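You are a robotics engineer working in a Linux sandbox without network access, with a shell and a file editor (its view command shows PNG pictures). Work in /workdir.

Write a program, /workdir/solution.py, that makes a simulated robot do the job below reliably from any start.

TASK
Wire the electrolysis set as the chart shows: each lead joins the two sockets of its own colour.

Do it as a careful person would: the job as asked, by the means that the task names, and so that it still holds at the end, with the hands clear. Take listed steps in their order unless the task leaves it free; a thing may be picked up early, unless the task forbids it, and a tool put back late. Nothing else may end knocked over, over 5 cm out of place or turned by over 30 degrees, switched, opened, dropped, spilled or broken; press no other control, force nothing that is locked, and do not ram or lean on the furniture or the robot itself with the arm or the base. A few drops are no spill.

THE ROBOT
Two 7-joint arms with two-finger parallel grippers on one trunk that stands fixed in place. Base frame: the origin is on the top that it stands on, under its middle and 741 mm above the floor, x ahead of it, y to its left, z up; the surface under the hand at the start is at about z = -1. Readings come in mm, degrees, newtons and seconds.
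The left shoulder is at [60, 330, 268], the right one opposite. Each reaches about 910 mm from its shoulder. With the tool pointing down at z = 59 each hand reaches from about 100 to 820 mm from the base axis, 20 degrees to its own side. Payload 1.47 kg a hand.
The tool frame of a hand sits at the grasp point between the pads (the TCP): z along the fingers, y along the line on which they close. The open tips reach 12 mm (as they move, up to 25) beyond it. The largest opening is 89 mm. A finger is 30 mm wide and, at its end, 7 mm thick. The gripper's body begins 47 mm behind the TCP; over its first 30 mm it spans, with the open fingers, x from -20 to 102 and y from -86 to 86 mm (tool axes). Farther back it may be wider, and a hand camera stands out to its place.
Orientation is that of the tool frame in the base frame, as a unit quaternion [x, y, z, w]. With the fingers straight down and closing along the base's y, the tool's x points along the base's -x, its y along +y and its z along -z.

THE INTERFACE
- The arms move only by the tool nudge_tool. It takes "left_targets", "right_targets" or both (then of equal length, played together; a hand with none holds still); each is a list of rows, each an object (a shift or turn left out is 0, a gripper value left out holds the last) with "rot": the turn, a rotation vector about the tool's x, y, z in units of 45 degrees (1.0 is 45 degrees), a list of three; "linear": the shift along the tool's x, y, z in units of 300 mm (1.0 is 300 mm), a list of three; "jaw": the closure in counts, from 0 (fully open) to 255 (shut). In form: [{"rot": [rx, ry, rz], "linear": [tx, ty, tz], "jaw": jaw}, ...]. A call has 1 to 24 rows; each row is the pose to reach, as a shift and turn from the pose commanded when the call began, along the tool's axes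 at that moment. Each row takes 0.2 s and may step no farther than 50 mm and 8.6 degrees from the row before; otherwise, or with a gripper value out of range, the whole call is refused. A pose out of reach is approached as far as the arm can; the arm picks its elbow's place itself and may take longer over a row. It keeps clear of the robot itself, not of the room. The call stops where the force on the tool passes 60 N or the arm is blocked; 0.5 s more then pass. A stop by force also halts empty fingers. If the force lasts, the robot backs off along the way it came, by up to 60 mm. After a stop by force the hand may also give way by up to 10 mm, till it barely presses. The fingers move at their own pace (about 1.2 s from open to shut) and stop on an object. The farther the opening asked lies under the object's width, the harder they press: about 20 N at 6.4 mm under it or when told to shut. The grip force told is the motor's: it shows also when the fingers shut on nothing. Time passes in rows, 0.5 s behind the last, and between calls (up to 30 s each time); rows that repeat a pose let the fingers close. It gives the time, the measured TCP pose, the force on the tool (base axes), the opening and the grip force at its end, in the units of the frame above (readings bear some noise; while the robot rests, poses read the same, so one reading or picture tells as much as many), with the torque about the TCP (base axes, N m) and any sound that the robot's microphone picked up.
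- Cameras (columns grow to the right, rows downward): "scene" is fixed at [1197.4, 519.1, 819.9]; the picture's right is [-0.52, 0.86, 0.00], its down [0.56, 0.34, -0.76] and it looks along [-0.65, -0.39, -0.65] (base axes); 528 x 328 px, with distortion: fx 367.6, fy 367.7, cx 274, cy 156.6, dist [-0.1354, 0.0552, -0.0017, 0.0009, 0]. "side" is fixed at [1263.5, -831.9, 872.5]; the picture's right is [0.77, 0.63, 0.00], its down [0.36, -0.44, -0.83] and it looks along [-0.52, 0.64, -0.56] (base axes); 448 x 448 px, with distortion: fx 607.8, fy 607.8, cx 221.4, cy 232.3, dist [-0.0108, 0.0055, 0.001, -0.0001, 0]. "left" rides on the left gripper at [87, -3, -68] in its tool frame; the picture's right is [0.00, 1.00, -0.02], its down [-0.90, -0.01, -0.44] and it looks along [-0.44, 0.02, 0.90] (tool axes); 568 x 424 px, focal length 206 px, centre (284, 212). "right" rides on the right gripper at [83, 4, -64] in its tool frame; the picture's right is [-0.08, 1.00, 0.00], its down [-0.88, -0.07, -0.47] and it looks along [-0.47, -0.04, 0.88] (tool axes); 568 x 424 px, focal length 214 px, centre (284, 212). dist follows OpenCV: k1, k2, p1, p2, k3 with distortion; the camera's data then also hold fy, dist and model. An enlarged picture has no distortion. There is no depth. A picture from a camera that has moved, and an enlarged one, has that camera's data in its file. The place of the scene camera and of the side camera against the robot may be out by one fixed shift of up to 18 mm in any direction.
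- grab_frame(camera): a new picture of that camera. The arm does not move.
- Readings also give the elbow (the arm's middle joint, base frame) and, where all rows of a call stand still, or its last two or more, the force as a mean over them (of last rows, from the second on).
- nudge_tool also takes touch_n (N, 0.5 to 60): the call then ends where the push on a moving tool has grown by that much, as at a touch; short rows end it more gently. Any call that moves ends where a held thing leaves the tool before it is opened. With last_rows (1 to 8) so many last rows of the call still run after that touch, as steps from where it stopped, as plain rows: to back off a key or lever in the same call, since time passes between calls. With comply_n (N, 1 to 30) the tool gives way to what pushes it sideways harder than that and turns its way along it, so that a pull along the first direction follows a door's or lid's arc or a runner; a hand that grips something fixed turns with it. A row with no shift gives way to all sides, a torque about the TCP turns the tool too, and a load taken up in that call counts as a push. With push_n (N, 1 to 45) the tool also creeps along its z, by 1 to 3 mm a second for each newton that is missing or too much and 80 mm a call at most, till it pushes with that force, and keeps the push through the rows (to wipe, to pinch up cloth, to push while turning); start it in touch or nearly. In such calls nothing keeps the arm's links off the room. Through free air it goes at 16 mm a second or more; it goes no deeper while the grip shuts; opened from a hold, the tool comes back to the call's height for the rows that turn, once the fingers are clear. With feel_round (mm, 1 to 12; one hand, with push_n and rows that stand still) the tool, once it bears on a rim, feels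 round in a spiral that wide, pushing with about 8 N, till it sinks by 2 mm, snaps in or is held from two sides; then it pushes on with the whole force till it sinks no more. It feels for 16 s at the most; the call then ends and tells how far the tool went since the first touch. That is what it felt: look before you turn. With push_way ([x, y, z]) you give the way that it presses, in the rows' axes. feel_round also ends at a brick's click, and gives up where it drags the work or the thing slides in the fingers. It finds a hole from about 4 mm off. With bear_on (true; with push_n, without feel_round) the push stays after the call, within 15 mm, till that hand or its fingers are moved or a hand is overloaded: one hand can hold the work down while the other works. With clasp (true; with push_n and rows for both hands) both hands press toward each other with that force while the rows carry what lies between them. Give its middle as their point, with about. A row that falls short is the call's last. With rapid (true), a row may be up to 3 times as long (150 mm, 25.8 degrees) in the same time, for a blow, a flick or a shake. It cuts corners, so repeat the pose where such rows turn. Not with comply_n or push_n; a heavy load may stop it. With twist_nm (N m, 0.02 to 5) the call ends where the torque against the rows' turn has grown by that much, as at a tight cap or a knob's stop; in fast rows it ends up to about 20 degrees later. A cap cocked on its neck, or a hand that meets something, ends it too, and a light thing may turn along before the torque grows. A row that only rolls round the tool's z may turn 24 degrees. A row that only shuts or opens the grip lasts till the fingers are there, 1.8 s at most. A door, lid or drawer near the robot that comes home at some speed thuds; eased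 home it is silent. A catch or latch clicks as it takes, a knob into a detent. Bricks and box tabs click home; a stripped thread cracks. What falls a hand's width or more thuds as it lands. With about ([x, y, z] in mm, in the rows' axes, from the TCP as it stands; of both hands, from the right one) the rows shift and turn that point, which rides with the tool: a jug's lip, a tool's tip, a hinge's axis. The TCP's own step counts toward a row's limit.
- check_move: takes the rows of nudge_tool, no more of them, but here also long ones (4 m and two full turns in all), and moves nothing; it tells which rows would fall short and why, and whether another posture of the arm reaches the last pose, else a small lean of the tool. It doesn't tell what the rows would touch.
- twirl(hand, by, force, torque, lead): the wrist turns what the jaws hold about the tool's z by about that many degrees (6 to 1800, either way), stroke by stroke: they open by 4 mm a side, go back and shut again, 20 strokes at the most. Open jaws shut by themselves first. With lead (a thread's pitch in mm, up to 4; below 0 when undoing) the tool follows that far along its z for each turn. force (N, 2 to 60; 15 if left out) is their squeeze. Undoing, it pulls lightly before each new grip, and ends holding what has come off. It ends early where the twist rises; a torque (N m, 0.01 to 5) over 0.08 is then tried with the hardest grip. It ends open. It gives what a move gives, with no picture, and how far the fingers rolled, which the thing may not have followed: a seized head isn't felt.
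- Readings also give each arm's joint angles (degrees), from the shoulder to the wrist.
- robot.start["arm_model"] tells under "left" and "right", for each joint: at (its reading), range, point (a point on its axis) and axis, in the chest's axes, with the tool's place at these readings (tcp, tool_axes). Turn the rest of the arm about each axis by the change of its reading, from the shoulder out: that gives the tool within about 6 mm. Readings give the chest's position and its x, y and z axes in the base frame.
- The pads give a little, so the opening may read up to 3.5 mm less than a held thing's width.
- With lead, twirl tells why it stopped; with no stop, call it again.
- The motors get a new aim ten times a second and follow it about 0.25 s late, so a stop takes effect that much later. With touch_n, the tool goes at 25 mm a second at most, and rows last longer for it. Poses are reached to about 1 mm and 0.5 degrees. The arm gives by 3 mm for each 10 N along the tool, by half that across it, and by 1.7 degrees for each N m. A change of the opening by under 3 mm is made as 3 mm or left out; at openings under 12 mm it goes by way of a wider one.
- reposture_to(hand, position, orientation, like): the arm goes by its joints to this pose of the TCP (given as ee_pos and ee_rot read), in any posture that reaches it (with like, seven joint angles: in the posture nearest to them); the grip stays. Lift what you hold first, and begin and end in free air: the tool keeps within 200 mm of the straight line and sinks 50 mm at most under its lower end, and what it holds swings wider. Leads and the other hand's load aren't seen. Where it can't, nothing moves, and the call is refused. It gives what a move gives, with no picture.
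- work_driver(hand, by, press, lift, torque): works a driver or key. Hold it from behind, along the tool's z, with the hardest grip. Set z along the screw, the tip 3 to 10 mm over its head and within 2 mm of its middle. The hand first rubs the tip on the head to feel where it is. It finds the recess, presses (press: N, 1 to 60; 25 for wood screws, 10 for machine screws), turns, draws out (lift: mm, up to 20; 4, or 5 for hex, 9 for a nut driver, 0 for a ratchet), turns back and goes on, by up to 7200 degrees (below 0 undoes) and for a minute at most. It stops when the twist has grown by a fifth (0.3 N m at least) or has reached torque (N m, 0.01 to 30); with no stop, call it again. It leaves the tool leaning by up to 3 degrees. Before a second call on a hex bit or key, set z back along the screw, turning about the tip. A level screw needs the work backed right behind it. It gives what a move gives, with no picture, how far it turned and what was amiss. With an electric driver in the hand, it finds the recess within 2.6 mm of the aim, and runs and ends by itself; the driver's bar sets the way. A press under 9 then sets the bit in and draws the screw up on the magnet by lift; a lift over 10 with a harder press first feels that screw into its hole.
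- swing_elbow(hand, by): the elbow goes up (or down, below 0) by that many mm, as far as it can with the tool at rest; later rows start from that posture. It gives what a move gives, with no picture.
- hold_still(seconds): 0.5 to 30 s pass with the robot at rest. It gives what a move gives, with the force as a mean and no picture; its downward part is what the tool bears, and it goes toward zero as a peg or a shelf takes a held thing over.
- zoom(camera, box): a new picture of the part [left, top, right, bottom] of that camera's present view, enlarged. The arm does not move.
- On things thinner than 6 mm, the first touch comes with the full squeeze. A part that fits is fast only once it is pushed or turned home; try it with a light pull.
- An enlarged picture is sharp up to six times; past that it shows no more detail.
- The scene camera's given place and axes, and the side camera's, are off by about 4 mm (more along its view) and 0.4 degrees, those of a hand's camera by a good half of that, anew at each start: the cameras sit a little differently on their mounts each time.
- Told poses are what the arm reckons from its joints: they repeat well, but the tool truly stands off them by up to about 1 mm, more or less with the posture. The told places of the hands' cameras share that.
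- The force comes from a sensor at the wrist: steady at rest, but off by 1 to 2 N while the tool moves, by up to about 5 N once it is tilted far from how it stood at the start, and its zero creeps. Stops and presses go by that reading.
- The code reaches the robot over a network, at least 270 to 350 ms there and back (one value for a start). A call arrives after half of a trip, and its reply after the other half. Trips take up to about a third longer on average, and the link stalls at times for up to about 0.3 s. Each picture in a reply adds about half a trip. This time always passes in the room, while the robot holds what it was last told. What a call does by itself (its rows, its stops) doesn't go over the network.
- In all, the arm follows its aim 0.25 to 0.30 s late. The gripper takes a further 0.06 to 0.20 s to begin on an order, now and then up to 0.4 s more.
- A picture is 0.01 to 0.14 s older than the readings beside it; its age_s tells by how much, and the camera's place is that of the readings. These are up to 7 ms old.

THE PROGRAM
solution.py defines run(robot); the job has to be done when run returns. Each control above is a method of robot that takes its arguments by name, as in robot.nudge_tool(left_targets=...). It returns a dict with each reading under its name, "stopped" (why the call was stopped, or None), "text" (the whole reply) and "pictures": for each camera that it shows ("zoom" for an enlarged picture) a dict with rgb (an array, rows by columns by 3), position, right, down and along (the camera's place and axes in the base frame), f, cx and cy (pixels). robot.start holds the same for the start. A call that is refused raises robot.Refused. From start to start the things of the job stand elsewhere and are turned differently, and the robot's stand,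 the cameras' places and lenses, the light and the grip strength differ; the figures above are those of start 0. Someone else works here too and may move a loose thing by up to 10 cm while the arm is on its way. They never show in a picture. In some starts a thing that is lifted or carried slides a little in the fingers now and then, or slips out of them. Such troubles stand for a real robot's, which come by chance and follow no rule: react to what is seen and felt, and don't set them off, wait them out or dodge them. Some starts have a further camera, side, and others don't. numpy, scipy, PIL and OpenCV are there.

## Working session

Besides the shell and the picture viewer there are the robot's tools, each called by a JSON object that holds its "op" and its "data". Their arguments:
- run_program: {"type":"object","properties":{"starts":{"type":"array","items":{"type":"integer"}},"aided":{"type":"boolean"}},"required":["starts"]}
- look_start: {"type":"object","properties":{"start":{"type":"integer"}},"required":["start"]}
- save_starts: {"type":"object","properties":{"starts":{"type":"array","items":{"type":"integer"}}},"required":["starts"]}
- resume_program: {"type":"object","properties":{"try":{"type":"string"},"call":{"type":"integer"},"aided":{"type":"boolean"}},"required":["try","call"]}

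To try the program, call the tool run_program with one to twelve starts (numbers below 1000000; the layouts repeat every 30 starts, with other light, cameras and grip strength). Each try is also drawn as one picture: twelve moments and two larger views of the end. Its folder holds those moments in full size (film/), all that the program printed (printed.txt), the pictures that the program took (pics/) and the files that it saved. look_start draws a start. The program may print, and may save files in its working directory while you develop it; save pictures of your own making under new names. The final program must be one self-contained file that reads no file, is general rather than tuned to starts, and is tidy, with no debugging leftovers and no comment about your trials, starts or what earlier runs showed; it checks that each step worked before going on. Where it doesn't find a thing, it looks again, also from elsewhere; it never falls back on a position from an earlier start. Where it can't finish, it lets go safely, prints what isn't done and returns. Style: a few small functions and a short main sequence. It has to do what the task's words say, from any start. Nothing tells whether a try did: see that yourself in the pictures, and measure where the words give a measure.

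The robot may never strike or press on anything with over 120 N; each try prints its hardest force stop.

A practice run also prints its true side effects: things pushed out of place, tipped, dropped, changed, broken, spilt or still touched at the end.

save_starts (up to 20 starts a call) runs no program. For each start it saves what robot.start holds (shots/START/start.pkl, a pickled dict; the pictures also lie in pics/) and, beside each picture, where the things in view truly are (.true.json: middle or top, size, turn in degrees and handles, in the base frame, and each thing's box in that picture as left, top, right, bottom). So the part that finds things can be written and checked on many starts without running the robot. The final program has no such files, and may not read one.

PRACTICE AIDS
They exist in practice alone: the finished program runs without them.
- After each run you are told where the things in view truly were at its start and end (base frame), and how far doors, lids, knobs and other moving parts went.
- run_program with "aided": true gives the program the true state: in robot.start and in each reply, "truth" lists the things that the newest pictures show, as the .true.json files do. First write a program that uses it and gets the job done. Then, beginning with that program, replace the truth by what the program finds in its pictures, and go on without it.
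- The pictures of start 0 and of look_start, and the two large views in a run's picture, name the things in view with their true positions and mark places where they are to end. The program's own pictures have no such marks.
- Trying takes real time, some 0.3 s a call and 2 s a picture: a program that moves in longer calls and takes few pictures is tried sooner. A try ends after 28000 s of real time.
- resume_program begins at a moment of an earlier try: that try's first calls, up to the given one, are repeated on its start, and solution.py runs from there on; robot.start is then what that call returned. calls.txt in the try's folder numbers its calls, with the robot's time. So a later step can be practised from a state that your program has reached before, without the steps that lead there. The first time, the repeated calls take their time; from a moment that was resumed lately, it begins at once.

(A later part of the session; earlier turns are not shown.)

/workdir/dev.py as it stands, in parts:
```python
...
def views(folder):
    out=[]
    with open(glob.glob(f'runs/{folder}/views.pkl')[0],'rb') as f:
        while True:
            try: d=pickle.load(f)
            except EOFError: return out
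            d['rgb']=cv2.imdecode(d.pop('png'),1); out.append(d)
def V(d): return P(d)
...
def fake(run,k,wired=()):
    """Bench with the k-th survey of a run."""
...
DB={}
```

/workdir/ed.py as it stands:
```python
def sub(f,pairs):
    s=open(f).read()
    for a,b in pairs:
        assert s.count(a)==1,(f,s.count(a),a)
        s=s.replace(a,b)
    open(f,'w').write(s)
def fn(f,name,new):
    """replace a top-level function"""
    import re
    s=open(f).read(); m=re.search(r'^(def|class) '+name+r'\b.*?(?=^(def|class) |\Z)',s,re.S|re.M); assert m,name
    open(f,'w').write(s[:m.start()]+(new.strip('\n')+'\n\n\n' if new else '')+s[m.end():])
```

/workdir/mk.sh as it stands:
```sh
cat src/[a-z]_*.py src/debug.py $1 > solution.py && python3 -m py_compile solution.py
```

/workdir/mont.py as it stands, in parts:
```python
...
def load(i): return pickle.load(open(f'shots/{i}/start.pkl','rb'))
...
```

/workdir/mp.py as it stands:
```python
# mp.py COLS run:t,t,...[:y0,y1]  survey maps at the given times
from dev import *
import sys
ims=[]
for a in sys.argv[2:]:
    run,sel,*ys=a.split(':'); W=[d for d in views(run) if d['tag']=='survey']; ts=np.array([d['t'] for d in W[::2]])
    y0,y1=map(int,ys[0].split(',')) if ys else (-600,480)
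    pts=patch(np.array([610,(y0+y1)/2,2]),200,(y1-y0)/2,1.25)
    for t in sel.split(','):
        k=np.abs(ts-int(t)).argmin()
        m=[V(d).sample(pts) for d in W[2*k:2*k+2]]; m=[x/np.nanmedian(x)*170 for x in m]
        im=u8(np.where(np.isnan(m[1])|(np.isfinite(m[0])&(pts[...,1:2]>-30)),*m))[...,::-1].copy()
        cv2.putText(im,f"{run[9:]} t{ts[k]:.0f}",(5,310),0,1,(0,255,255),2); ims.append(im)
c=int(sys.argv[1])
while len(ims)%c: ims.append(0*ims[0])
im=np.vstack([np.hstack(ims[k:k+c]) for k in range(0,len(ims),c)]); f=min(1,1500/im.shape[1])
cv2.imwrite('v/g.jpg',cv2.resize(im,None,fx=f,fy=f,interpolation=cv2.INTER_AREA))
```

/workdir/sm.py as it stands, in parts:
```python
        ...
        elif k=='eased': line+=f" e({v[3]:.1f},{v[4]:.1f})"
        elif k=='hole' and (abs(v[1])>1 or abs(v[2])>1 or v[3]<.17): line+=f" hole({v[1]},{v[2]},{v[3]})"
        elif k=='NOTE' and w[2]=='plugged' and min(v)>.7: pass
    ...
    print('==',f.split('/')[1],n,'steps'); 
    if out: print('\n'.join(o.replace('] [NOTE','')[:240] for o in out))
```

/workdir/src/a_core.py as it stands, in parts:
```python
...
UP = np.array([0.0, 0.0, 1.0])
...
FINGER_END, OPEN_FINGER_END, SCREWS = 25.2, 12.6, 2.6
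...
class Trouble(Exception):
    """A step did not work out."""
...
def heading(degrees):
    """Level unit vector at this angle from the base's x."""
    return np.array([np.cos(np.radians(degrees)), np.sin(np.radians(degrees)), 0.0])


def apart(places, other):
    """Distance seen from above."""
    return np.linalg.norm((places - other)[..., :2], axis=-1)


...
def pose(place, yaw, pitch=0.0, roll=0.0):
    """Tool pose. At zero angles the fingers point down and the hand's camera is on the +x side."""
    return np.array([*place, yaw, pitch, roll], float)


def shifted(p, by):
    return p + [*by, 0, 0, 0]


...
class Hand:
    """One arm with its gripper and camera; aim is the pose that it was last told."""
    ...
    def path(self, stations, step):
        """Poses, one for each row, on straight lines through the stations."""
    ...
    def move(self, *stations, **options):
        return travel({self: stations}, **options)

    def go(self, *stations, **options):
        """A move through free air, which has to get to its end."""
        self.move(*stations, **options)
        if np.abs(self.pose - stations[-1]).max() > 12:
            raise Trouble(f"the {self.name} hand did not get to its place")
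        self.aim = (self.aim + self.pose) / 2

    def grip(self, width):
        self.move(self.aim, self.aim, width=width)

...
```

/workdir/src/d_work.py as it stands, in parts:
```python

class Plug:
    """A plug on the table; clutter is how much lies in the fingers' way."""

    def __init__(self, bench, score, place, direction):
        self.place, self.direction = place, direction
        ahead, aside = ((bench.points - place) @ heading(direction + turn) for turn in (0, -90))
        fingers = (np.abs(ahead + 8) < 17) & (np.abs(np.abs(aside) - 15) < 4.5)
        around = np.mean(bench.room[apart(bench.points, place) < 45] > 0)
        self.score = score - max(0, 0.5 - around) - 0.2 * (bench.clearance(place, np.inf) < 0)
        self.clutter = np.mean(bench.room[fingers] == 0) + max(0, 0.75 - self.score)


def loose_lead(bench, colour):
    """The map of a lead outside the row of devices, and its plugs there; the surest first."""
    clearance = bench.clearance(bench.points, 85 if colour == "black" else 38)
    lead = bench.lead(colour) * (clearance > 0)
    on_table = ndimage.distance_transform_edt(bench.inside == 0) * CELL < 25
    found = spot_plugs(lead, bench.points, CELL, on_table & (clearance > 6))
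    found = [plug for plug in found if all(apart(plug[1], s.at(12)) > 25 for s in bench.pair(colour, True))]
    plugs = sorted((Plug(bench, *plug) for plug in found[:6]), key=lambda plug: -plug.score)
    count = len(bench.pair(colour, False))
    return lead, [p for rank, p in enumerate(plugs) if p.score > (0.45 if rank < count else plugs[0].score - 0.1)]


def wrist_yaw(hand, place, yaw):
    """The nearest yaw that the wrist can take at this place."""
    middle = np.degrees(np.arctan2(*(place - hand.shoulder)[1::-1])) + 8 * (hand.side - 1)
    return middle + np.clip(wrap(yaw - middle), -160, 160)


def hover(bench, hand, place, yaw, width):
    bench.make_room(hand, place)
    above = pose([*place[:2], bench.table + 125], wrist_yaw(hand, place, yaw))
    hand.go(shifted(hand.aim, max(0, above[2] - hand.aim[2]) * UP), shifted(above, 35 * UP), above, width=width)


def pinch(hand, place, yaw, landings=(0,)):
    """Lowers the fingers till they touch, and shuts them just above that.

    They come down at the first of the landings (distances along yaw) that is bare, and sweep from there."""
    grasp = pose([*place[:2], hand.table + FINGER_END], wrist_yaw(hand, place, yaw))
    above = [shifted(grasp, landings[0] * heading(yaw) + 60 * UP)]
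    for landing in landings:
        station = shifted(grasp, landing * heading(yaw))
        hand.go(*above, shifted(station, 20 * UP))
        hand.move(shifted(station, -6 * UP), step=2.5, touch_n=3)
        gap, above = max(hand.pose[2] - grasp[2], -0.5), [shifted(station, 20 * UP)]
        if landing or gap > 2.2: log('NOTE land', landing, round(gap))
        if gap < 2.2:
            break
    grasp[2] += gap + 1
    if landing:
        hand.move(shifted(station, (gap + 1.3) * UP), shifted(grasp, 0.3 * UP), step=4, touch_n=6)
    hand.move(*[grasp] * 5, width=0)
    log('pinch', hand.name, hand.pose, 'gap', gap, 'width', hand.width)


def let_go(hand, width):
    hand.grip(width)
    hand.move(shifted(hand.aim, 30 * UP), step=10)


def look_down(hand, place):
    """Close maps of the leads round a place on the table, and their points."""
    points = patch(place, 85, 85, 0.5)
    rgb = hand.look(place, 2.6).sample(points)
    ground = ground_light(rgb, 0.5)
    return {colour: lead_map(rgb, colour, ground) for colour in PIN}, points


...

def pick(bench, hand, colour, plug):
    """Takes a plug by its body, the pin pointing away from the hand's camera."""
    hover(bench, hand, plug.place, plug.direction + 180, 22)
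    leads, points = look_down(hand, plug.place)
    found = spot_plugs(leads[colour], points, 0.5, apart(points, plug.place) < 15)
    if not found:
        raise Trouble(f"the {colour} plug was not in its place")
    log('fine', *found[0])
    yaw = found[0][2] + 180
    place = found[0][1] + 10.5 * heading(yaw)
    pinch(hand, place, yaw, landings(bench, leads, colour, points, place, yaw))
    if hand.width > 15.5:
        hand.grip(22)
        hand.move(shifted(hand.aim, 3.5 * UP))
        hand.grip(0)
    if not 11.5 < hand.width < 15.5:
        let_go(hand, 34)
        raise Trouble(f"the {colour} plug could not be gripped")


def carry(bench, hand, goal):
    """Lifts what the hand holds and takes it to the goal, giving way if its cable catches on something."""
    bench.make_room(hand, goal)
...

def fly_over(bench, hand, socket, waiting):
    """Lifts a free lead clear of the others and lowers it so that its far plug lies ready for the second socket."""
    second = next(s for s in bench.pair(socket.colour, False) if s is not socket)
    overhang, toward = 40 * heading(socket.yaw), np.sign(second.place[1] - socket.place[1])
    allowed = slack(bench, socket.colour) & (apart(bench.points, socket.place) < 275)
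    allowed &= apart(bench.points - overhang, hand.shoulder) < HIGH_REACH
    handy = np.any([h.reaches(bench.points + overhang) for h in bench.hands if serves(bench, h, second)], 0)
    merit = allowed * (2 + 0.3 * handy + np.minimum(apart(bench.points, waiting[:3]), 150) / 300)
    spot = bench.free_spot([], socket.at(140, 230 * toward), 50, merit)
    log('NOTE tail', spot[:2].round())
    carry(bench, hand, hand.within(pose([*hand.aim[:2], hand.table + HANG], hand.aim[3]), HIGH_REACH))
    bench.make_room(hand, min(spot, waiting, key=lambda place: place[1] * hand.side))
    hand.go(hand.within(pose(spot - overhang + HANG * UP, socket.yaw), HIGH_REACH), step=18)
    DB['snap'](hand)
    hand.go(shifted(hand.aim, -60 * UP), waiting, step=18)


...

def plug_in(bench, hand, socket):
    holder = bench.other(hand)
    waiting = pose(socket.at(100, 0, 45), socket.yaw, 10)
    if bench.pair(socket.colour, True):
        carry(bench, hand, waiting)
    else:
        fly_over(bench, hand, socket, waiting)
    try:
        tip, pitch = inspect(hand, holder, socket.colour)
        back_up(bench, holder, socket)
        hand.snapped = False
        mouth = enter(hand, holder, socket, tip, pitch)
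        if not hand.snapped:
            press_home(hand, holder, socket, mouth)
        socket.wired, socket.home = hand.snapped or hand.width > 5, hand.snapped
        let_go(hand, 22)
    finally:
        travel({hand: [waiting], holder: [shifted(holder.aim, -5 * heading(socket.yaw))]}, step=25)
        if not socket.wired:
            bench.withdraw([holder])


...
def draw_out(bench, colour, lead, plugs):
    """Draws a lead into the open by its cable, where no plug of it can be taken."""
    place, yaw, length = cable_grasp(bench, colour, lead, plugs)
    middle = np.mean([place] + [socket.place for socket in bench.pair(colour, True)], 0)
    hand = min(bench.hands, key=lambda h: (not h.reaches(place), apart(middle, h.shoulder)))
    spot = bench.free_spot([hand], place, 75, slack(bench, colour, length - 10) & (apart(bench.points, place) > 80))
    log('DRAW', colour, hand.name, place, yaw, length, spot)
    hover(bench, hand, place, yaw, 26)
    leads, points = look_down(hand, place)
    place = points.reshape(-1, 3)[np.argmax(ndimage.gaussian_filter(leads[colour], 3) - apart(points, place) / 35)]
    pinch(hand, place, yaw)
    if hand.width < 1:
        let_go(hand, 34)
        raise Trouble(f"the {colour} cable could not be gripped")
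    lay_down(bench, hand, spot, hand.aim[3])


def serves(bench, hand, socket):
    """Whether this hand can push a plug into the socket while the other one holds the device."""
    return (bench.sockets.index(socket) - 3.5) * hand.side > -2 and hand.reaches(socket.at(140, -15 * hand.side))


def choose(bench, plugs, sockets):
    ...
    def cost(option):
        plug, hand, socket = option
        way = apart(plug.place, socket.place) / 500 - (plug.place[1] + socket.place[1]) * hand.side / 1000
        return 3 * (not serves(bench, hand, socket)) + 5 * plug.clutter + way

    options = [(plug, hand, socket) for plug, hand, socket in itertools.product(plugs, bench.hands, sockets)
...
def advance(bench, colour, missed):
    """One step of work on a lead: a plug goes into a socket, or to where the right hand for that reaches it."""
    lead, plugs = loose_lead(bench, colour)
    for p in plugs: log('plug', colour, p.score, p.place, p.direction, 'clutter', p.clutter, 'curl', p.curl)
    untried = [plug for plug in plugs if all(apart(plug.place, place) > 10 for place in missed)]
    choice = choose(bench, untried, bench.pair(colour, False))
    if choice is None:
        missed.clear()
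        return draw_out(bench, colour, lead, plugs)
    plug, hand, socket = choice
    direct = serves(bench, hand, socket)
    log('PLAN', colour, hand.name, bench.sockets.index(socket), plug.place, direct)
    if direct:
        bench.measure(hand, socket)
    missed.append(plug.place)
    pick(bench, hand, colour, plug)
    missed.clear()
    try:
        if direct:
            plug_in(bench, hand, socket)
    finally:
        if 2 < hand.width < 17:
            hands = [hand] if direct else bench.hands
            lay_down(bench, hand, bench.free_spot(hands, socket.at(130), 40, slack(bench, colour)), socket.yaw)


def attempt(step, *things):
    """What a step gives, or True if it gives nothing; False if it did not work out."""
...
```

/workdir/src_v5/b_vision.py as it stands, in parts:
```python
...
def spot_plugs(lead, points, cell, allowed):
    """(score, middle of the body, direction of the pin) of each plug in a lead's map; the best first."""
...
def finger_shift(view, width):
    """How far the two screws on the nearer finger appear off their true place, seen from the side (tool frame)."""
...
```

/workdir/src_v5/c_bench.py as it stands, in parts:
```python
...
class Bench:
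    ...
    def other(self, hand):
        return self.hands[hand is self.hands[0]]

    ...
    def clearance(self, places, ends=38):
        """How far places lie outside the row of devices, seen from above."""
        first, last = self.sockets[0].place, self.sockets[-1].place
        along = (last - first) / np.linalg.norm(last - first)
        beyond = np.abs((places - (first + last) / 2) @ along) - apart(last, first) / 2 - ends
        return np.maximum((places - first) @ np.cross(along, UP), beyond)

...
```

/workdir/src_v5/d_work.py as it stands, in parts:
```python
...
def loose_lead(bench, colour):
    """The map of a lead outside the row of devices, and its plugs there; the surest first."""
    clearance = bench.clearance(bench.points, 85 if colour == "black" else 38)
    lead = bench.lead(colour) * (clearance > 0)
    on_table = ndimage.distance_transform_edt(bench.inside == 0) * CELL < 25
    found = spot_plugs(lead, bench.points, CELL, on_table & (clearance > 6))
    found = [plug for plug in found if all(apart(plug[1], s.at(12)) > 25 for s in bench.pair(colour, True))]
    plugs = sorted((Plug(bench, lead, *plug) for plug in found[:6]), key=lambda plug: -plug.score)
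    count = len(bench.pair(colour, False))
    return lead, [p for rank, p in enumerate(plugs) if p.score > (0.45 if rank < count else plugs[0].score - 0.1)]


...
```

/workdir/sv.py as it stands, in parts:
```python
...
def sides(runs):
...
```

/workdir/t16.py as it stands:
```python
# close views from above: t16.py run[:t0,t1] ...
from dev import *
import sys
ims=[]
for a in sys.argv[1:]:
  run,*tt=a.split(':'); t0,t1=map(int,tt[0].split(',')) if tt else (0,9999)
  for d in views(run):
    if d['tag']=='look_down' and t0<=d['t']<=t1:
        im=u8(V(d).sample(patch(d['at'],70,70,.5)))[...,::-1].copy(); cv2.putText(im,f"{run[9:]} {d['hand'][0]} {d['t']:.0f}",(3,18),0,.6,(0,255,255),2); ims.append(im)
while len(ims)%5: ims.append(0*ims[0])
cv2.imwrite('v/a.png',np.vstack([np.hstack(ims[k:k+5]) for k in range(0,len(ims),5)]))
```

```bash
cd /workdir && sed -i "s/, 'curl', p.curl)/)/" src/d_work.py && cat > smoke.py <<'E'
from dev import *
import sys
run='026_start7'; W=views(run); b=fake(run,1); used=set(); DB.update(t=0,snap=lambda h:0)
def travel(routes,step=45,width=None,**o):
    for h,s in routes.items():
        h.path(s,step); h.aim=s[-1].copy(); h.pose=s[-1].copy(); h.snapped=True
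        if width is not None: h.width=max(width,13)
    return not (o.get('touch_n')==1.8)
def look(h,*a):
    tag=sys._getframe(1).f_code.co_name
    i=next(i for i,d in enumerate(W) if d['tag']==tag and i not in used); used.add(i); return V(W[i])
_sv=side_views
def side_views(h,v):
    from sv import sides
    _sv(h,v); vs=[s[2] for s in sides([run])[:3]]
    for v in vs: v.eye=v.eye-finger_shift(v,13.3)
    return vs
Hand.look=look
for h in b.hands: del h.look; h.table=b.table; h.force=np.zeros(3); h.width=89
def log(*a):
    if a[0] in('PLAN','DRAW','TROUBLE') or 'NOTE' in a[0]: print(*a)
print(attempt(advance,b,'black',[]),[s.wired for s in b.sockets]); print(attempt(draw_out,b,'red',*loose_lead(b,'red')))
E
python3 smoke.py && sh mk.sh
```

```text
Traceback (most recent call last):
  File "/workdir/smoke.py", line 22, in <module>
    print(attempt(advance,b,'black',[]),[s.wired for s in b.sockets]); print(attempt(draw_out,b,'red',*loose_lead(b,'red')))
          ~~~~~~~^^^^^^^^^^^^^^^^^^^^^^
  File "src/d_work.py", line 418, in attempt
    return step(*things) in (None, True)
           ~~~~^^^^^^^^^
  File "src/d_work.py", line 402, in advance
    bench.measure(hand, socket)
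    ~~~~~~~~~~~~~^^^^^^^^^^^^^^
  File "src/c_bench.py", line 125, in measure
    self.make_room(hand, socket.place)
    ~~~~~~~~~~~~~~^^^^^^^^^^^^^^^^^^^^
  File "src/c_bench.py", line 49, in make_room
    idle.move(shifted(idle.aim, [0, (lack + 20) * idle.side, 0]))
    ~~~~~~~~~^^^^^^^^^^^^^^^^^^^^^^^^^^^^^^^^^^^^^^^^^^^^^^^^^^^^
  File "src/a_core.py", line 132, in move
    return travel({self: stations}, **options)
  File "src/a_core.py", line 178, in travel
    reply = next(iter(routes)).robot.nudge_tool(**rows, **options)
            ^^^^^^^^^^^^^^^^^^^^^^^^
AttributeError: 'Hand' object has no attribute 'robot'
```

```bash
cd /workdir && sed -i "1s/.*/exec(open('dev.py').read())/" smoke.py && python3 smoke.py 2>&1 | tail -5 && sh mk.sh
```

```text
PLAN black left 2 [580.  130.    0.9] True
NOTE tail [609.  49.]
True [False, False, True, False, False, False, False, False]
DRAW red left [640.  190.    0.9] 53.61007317969223 254.64813778023537 [616.25  37.5   -6.1 ]
True
```

{"op": "run_program", "data": {"starts": [13,5]}}

```text
start 13: the program ran to its end; ended at 1117 s after 521 calls; force stops 0; side effects: none; picture: runs/028_start13/film.png
truly, at the start (base frame, mm): red lead middle [613.0, 106.0, -5.0]; red plug middle [573.0, 32.0, -2.0], turned 27.0 degrees; red plug middle [586.0, 2.0, -3.0], turned -86.0 degrees; yellow lead middle [657.0, -425.0, -7.0]; yellow plug middle [676.0, -546.0, -3.0], turned -29.0 degrees; yellow plug middle [622.0, -527.0, -3.0], turned -14.0 degrees; blue lead middle [545.0, -434.0, -5.0]; blue plug middle [500.0, -534.0, -3.0], turned -24.0 degrees; blue plug middle [527.0, -523.0, -3.0], turned -20.0 degrees; black lead middle [586.0, 176.0, -6.0]; black plug middle [655.0, 93.0, -3.0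], turned 148.0 degrees; black plug middle [608.0, 76.0, -3.0], turned 162.0 degrees; battery block middle [393.0, -246.0, 30.0], turned 88.0 degrees; foot switch middle [389.0, -348.0, 31.0], turned 88.0 degrees; electrolysis unit middle [400.0, -89.0, 41.0], turned 88.0 degrees; hand electrode middle [406.0, 68.0, 36.0], turned 88.0 degrees
truly, at the end (base frame, mm): red lead middle [518.0, 47.0, 18.0]; red plug middle [464.0, 168.0, 32.0], turned -92.0 degrees; red plug middle [448.0, -73.0, 32.0], turned 83.0 degrees; yellow lead middle [520.0, -227.0, 25.0]; yellow plug middle [438.0, -117.0, 32.0], turned 88.0 degrees; yellow plug middle [434.0, -350.0, 32.0], turned 90.0 degrees; blue lead middle [556.0, 13.0, 13.0]; blue plug middle [452.0, -29.0, 32.0], turned -94.0 degrees; blue plug middle [461.0, 66.0, 32.0], turned -94.0 degrees; black lead middle [529.0, -199.0, 19.0]; black plug middle [445.0, -163.0, 31.0], turned -139.0 degrees; black plug middle [451.0, -249.0, 31.0], turned -90.0 degrees; battery block middle [391.0, -246.0, 30.0], turned 87.0 degrees; needle dock middle [405.0, 170.0, 58.0], turned 88.0 degrees; foot switch middle [384.0, -348.0, 31.0], turned 88.0 degrees; hand electrode middle [403.0, 68.0, 36.0], turned 88.0 degrees
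All four leads are plugged in.

start 5: the program ran to its end; ended at 921 s after 452 calls; force stops 0; side effects: none; picture: runs/028_start5/film.png
truly, at the start (base frame, mm): red lead middle [690.0, 204.0, 0.0]; red plug middle [692.0, 108.0, 2.0], turned -23.0 degrees; red plug middle [635.0, 101.0, 2.0], turned -19.0 degrees; yellow lead middle [671.0, -392.0, -1.0]; yellow plug middle [689.0, -493.0, 2.0], turned 179.0 degrees; yellow plug middle [631.0, -512.0, 2.0], turned -68.0 degrees; blue lead middle [557.0, -393.0, 0.0]; blue plug middle [571.0, -508.0, 2.0], turned 180.0 degrees; blue plug middle [488.0, -477.0, 2.0], turned -21.0 degrees; black lead middle [531.0, 176.0, 0.0]; black plug middle [539.0, 72.0, 3.0], turned 49.0 degrees; black plug middle [551.0, 84.0, 2.0], turned -143.0 degrees; battery block middle [415.0, -241.0, 35.0], turned 90.0 degrees; hand electrode middle [418.0, 76.0, 41.0], turned 90.0 degrees; wiring chart middle [218.0, -52.0, 124.0], turned 89.0 degrees; needle dock middle [419.0, 180.0, 63.0], turned 90.0 degrees
truly, at the end (base frame, mm): red lead middle [549.0, 57.0, 16.0]; red plug middle [467.0, -64.0, 36.0], turned 95.0 degrees; red plug middle [475.0, 179.0, 36.0], turned -94.0 degrees; yellow lead middle [543.0, -226.0, 29.0]; yellow plug middle [459.0, -108.0, 37.0], turned 90.0 degrees; yellow plug middle [462.0, -345.0, 37.0], turned -95.0 degrees; blue lead middle [552.0, 49.0, 19.0]; blue plug middle [473.0, 77.0, 37.0], turned 90.0 degrees; blue plug middle [469.0, -19.0, 37.0], turned -93.0 degrees; black lead middle [566.0, -196.0, 15.0]; black plug middle [468.0, -243.0, 36.0], turned 100.0 degrees; black plug middle [467.0, -153.0, 36.0], turned -118.0 degrees; battery block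 middle [409.0, -242.0, 35.0], turned 89.0 degrees; needle dock middle [418.0, 180.0, 63.0], turned 90.0 degrees; foot switch middle [412.0, -344.0, 36.0], turned 89.0 degrees; hand electrode middle [417.0, 77.0, 41.0], turned 90.0 degrees
truly, parts that move: teal mailer left front ear turns from 90 (shut) to 0 (open) degrees: -0 at the start, -0 to -0 on the way, -0 at the end; teal mailer front wall turns from 90 (shut) to 0 (open) degrees: -0 at the start, -0 to -0 on the way, -0 at the end
All four leads are plugged in.
```

```bash
cd /workdir; python3 sm.py '028*' | sed 's/NOTE //g' | cut -c1-200; ls runs/028_start5/pics | wc -l;  python3 - <<'E'
import glob,json,cv2,numpy as np
ims=[]
for f in sorted(glob.glob('runs/028*/pics/*zoom*.json')):
    j=json.load(open(f))
    if j['position'][0]>1100: ims.append(cv2.resize(cv2.imread(f[:-4]+'png'),(320,240)))
print(len(ims))
while len(ims)%5: ims.append(0*ims[0])
if ims: cv2.imwrite('v/g.jpg',np.vstack([np.hstack(ims[k:k+5]) for k in range(0,len(ims),5)]))
E
```

```text
== 028_start13 14 steps
61 bla r2 (609,75) [land 0 4 land -52 0] gap0 w5 [T: the black plug could not be gripped]
101 bla r2 (594,110) [land -52 0] gap0 w5 [T: the black plug could not be gripped]
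138 bla r2 (576,146) [land -52 0] gap0 w5 [T: the black plug could not be gripped]
179 bla l2 (629,174) relay [land 0 4 land -24 0] gap0 w13
231 bla r2 (544,-142) gap0 w13 [tail [ 602. -329.]] held(-22,20,-4) hole(0.1,1.4,0.25) P(9mm,10N,S) e(0.6,-0.2)
320 bla r1 (611,-282) [land -32 0] gap0 w13 held(-16,21,-1 s0.9) [T: the black plug sat badly in the fingers]
376 bla r1 (548,-261) [land 0 4 land -24 0] gap0 w13 held(-23,20,0) P(8mm,10N,S) e(0.1,-0.4)
454 red r4 (609,-281) gap0 w13 [tail [549. 102.]] held(-21,20,-2) P(14mm,13N,S) e(-0.0,-0.4)
554 red l7 (512,129) [land 32 0] gap0 w13 held(-21,20,-13) P(14mm,11N,S) e(0.2,0.4)
633 blu r5 (499,-538) [land -52 0] gap0 w13 [tail [608. 32.]] held(-16,21,-2 s1.3) [T: the blue plug sat badly in the fingers]
717 blu r5 (578,-32) gap1 w13 [tail [608. 32.]] held(-20,20,-7) hole(0.1,1.4,0.25) P(14mm,11N,S) e(-0.2,-0.2)
890 yel r0 (620,-521) gap1 w13 [tail [ 581. -125.]] held(-21,19,1) hole(0.1,1.2,0.25) P(32mm,18N,S) e(0.0,-0.5)
1001 yel r3 (521,-459) gap0 w13 held(-20,20,1) hole(-0.0,1.1,0.25) P(33mm,20N) e(1.1,-0.6) [boot 6.8] P(27mm,21N,S) e(2.5,0.0)
== 028_start5 11 steps
58 bla r2 (542,74) [land -40 0] gap0 w13 [tail [ 619. -290.]] held(-16,22,-9 s0.9) [T: the black plug sat badly in the fingers]
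133 bla r1 (616,-156) gap0 w13 [tail [605. -14.]] held(-21,19,-5) P(12mm,21N,S) e(1.5,0.5)
304 red l7 (638,104) gap0 w13 [tail [599. -46.]] held(-22,20,0) P(15mm,18N,S) e(-0.9,-0.0)
475 blu r5 (489,-478) gap0 w13 [tail [560. 91.]] held(-22,20,0) P(15mm,14N,S) e(0.1,0.7)
575 DRAW blu r (561,-70) gap0 w3
717 yel r0 (632,-506) [land 32 0] gap0 w13 [tail [ 588. -101.]] held(-21,20,1) P(32mm,21N,S) e(0.0,0.3)
210
5
```

View /workdir/v/g.jpg

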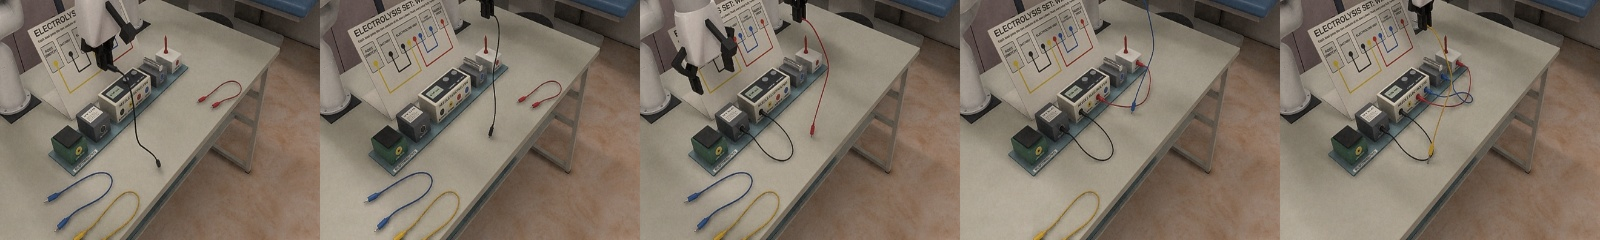

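```bash
cd /workdir && python3 mp.py 4 028_start13:231,320,454,554,1001:-550,250 028_start5:230,575,820:-500,300; python3 t16.py 028_start13:101,200 028_start13:320,340 028_start13:633,650; python3 - <<'E'
import cv2,numpy as np
a=cv2.imread('v/g.jpg'); b=cv2.imread('v/a.png'); cv2.imwrite('v/g.jpg',np.vstack([a,cv2.resize(b,(1500,300))]))
E
awk '$1>1040' runs/028_start13/log.txt | grep "push\|boot" | awk '{printf "%.0f/%.0f ",$3,$4}'
```

```text
0/-3 -0/-0 0/2 0/4 -0/7 0/9 2/12 4/14 4/18 8/20 12/21 15/21 18/23 20/26 13/33 0/7 0/23 7/24 10/24 13/25 20/25 21/27 
```

View /workdir/v/g.jpg

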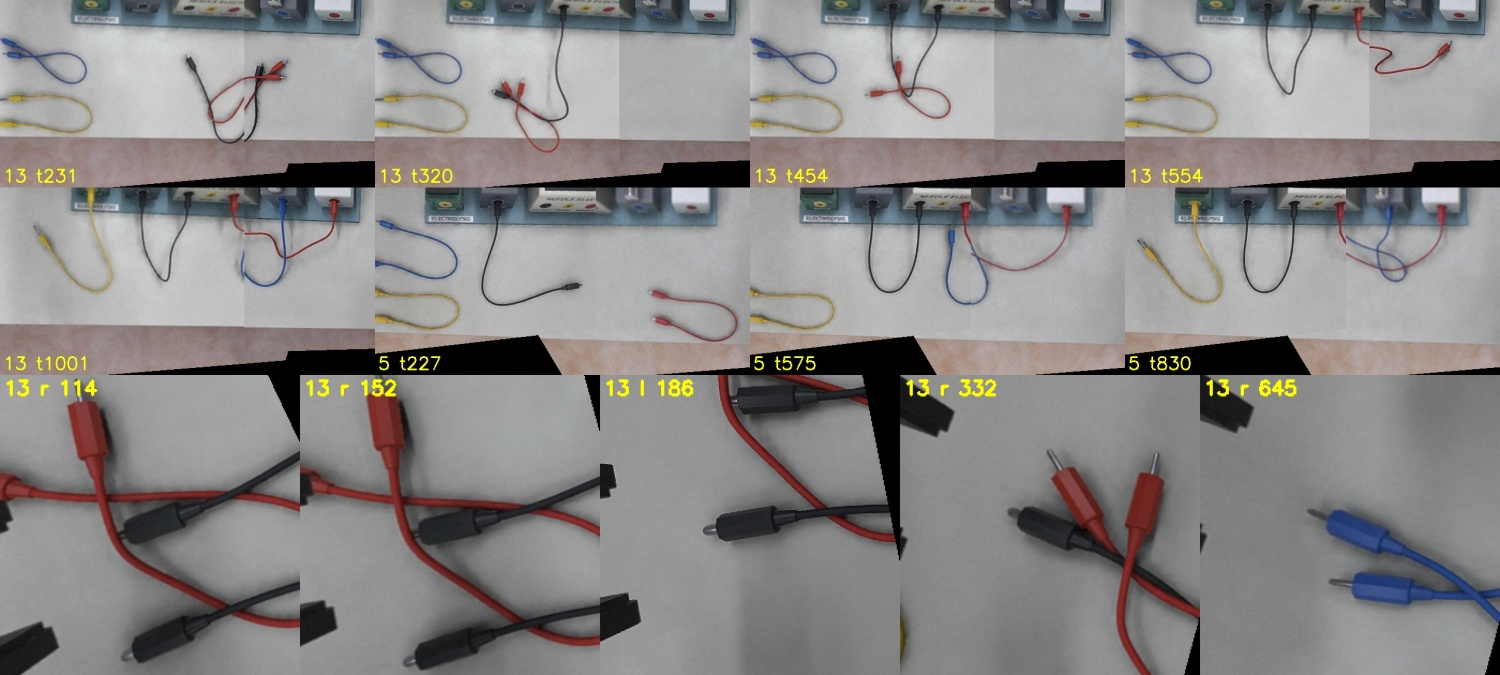

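```bash
cd /workdir && python3 - <<'E'
from ed import *
f='src/d_work.py'
fn(f,'Plug','''
class Plug:
    """A plug on the table: clutter is what lies in the fingers' way, curl the side that its cable bends to."""

    def __init__(self, bench, lead, score, place, direction):
        self.place, self.direction = place, direction
        ahead, aside = ((bench.points - place) @ heading(direction + turn) for turn in (0, -90))
        fingers = (np.abs(ahead + 8) < 17) & (np.abs(np.abs(aside) - 15) < 4.5)
        cable = (lead > 0.5) & (apart(bench.points, place) < 220) & (bench.inside > 0)
        around = np.mean(bench.room[apart(bench.points, place) < 45] > 0)
        self.score = score - max(0, 0.5 - around) - 0.2 * (bench.clearance(place, np.inf) < 0)
        self.clutter = np.mean(bench.room[fingers] == 0) + max(0, 0.75 - self.score)
        self.curl = np.clip(8 * np.arctan2(aside[cable].sum(), np.abs(ahead[cable].sum())), -1, 1)
''')
sub(f,[('Plug(bench, *plug)','Plug(bench, lead, *plug)')])
fn(f,'pinch','''
def touch_down(hand, place, yaw):
    """Lowers the fingers till they touch and holds them just above that; gives how high above the table it was."""
    station = pose([*place[:2], hand.table + FINGER_END], wrist_yaw(hand, place, yaw))
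    above = shifted(station, 60 * UP) if hand.aim[2] > station[2] + 60 else shifted(hand.aim, 15 * UP)
    hand.go(above, shifted(station, 20 * UP))
    hand.move(shifted(station, -6 * UP), step=2.5, touch_n=3)
    gap = max(hand.pose[2] - station[2], -0.5)
    hand.move(shifted(station, (gap + 1) * UP))
    return gap
''')
fn(f,'landings','''
def find_grasp(hand, colour, near):
    """Where and at which yaw to grip the plug that lies near this place, and where leads lie round it."""
    leads, points = look_down(hand, near)
    found = spot_plugs(leads[colour], points, 0.5, apart(points, near) < 15)
    if not found:
        raise Trouble(f"the {colour} plug was not in its place")
    log('fine', *found[0])
    _, middle, direction = max(found, key=lambda plug: plug[0] - 0.02 * apart(plug[1], near))
    leads[colour] *= np.abs((points - middle) @ heading(direction + 90)) > 10.5
    return middle - 10.5 * heading(direction), direction + 180, points[np.max(list(leads.values()), 0) > 0.7]


def landings(bench, place, yaw, things):
    """Distances along yaw from a grasp at which the fingers may come down between these things; the best first."""
    along, aside = (things - place) @ heading(yaw), np.abs((things - place) @ heading(yaw + 90))

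    def cost(way):
        pushed_on = (aside < 7) & (along > way) & (along < -15)
        return np.sum((aside < 18.5) & (np.abs(along - way) < 20)) + 5 * np.sum(pushed_on) + abs(way)

    ways = [way for way in range(-52, 57, 4) if abs(way) > 20 and bench.clearance(place + way * heading(yaw)) > 52]
    sweeps = sorted((min(group, key=cost) for _, group in itertools.groupby(ways, np.sign)), key=cost)
    covered = np.sum((aside < 5) & (np.abs(along) < 17)) > 60
    return [0] * (not covered) + sweeps + [0]


def sweep(hand, colour, place, yaw):
    """Slides the open fingers along the table to a grasp, and follows the plug if that shifts it."""
    for _ in range(3):
        hand.move(pose([*place[:2], hand.aim[2]], hand.aim[3]), step=4, touch_n=6)
        try:
            shift = (find_grasp(hand, colour, place - 8 * heading(yaw))[0] - place) @ heading(yaw)
        except Trouble:
            log('NOTE lost')
            return
        log('NOTE shift', round(shift))
        if -5 < shift < 1.5:
            return
        place = place + (shift + 2) * heading(yaw)
''')
fn(f,'pick','''
def pick(bench, hand, colour, plug):
    """Takes a plug by its body, the pin pointing away from the hand's camera. What is in the way is swept aside."""
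    hover(bench, hand, plug.place, plug.direction + 180, 22)
    place, yaw, things = find_grasp(hand, colour, plug.place)
    for landing in landings(bench, place, yaw, things):
        gap = touch_down(hand, place + landing * heading(yaw), yaw)
        if landing or gap > 5.5: log('NOTE land', landing, round(gap))
        if gap < 5.5:
            break
    if landing:
        sweep(hand, colour, place, yaw)
    hand.grip(0)
    if hand.width > 15.5:
        hand.grip(22)
        hand.move(shifted(hand.aim, 3.5 * UP))
        hand.grip(0)
    log('pinch', hand.name, hand.pose, 'gap', gap, 'width', hand.width)
    if not 11.5 < hand.width < 15.5:
        let_go(hand, 34)
        raise Trouble(f"the {colour} plug could not be gripped")
''')
sub(f,[('''    pinch(hand, place, yaw)
''','''    gap = touch_down(hand, place, yaw)
    hand.grip(0)
    log('pinch', hand.name, hand.pose, 'gap', gap, 'width', hand.width)
'''),
('def fly_over(bench, hand, socket, waiting):','def fly_over(bench, hand, socket, waiting, curl):'),
('''    overhang, toward = 40 * heading(socket.yaw), np.sign(second.place[1] - socket.place[1])
''','''    overhang, toward = 40 * heading(socket.yaw), np.sign(curl + 0.3 * np.sign(second.place[1] - socket.place[1]))
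'''),
('''    merit = allowed * (2 + 0.3 * handy + np.minimum(apart(bench.points, waiting[:3]), 150) / 300)
''','''    merit = allowed * (3 + 0.3 * handy + np.minimum((bench.points[..., 1] - waiting[1]) * toward, 150) / 300)
'''),
('fly_over(bench, hand, socket, waiting)\n','fly_over(bench, hand, socket, waiting, curl)\n'),
('def plug_in(bench, hand, socket):','def plug_in(bench, hand, socket, curl):'),
('            plug_in(bench, hand, socket)','            plug_in(bench, hand, socket, plug.curl)'),
('''        return 3 * (not serves(bench, hand, socket)) + 5 * plug.clutter + way
''','''        onward = sum(np.sign(other.place[1] - socket.place[1]) for other in sockets)
        return 3 * (not serves(bench, hand, socket)) + 5 * plug.clutter + way - 0.6 * onward * plug.curl
'''),("    DB['snap'](hand)\n",""),("    log('NOTE tail', spot[:2].round())\n","    log('tail', spot[:2].round(), curl)\n")])
sub('sm.py',[("(abs(v[1])>1 or abs(v[2])>1 or v[3]<.17)","(abs(v[1])>2 or abs(v[2])>2 or v[3]<.17)"),(".replace('] [NOTE','')",".replace('] [NOTE','').replace('NOTE ','')")])
E
python3 smoke.py 2>&1 | tail -5 && sh mk.sh
```

```text
    found = spot_sockets(hand.look(socket.place, 1.8), socket.colour, socket.place, socket.yaw, 110, 110)
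                         ~~~~~~~~~^^^^^^^^^^^^^^^^^^^
  File "/workdir/smoke.py", line 11, in look
    i=next(i for i,d in enumerate(W) if d['tag']==tag and i not in used); used.add(i); return V(W[i])
StopIteration
```

```bash
cd /workdir && sed -i "s/run='026_start7'/run=sys.argv[1]/" smoke.py && python3 smoke.py 025_start12 2>&1 | tail -6 && sh mk.sh
```

```text
PLAN black left 2 [542.5  161.25  -0.6 ] True
True [False, False, True, False, False, False, False, False]
DRAW red left [688.75 107.5   -0.6 ] 32.03389352527454 160.6564212399662 [593.75  33.75  -7.6 ]
True
```

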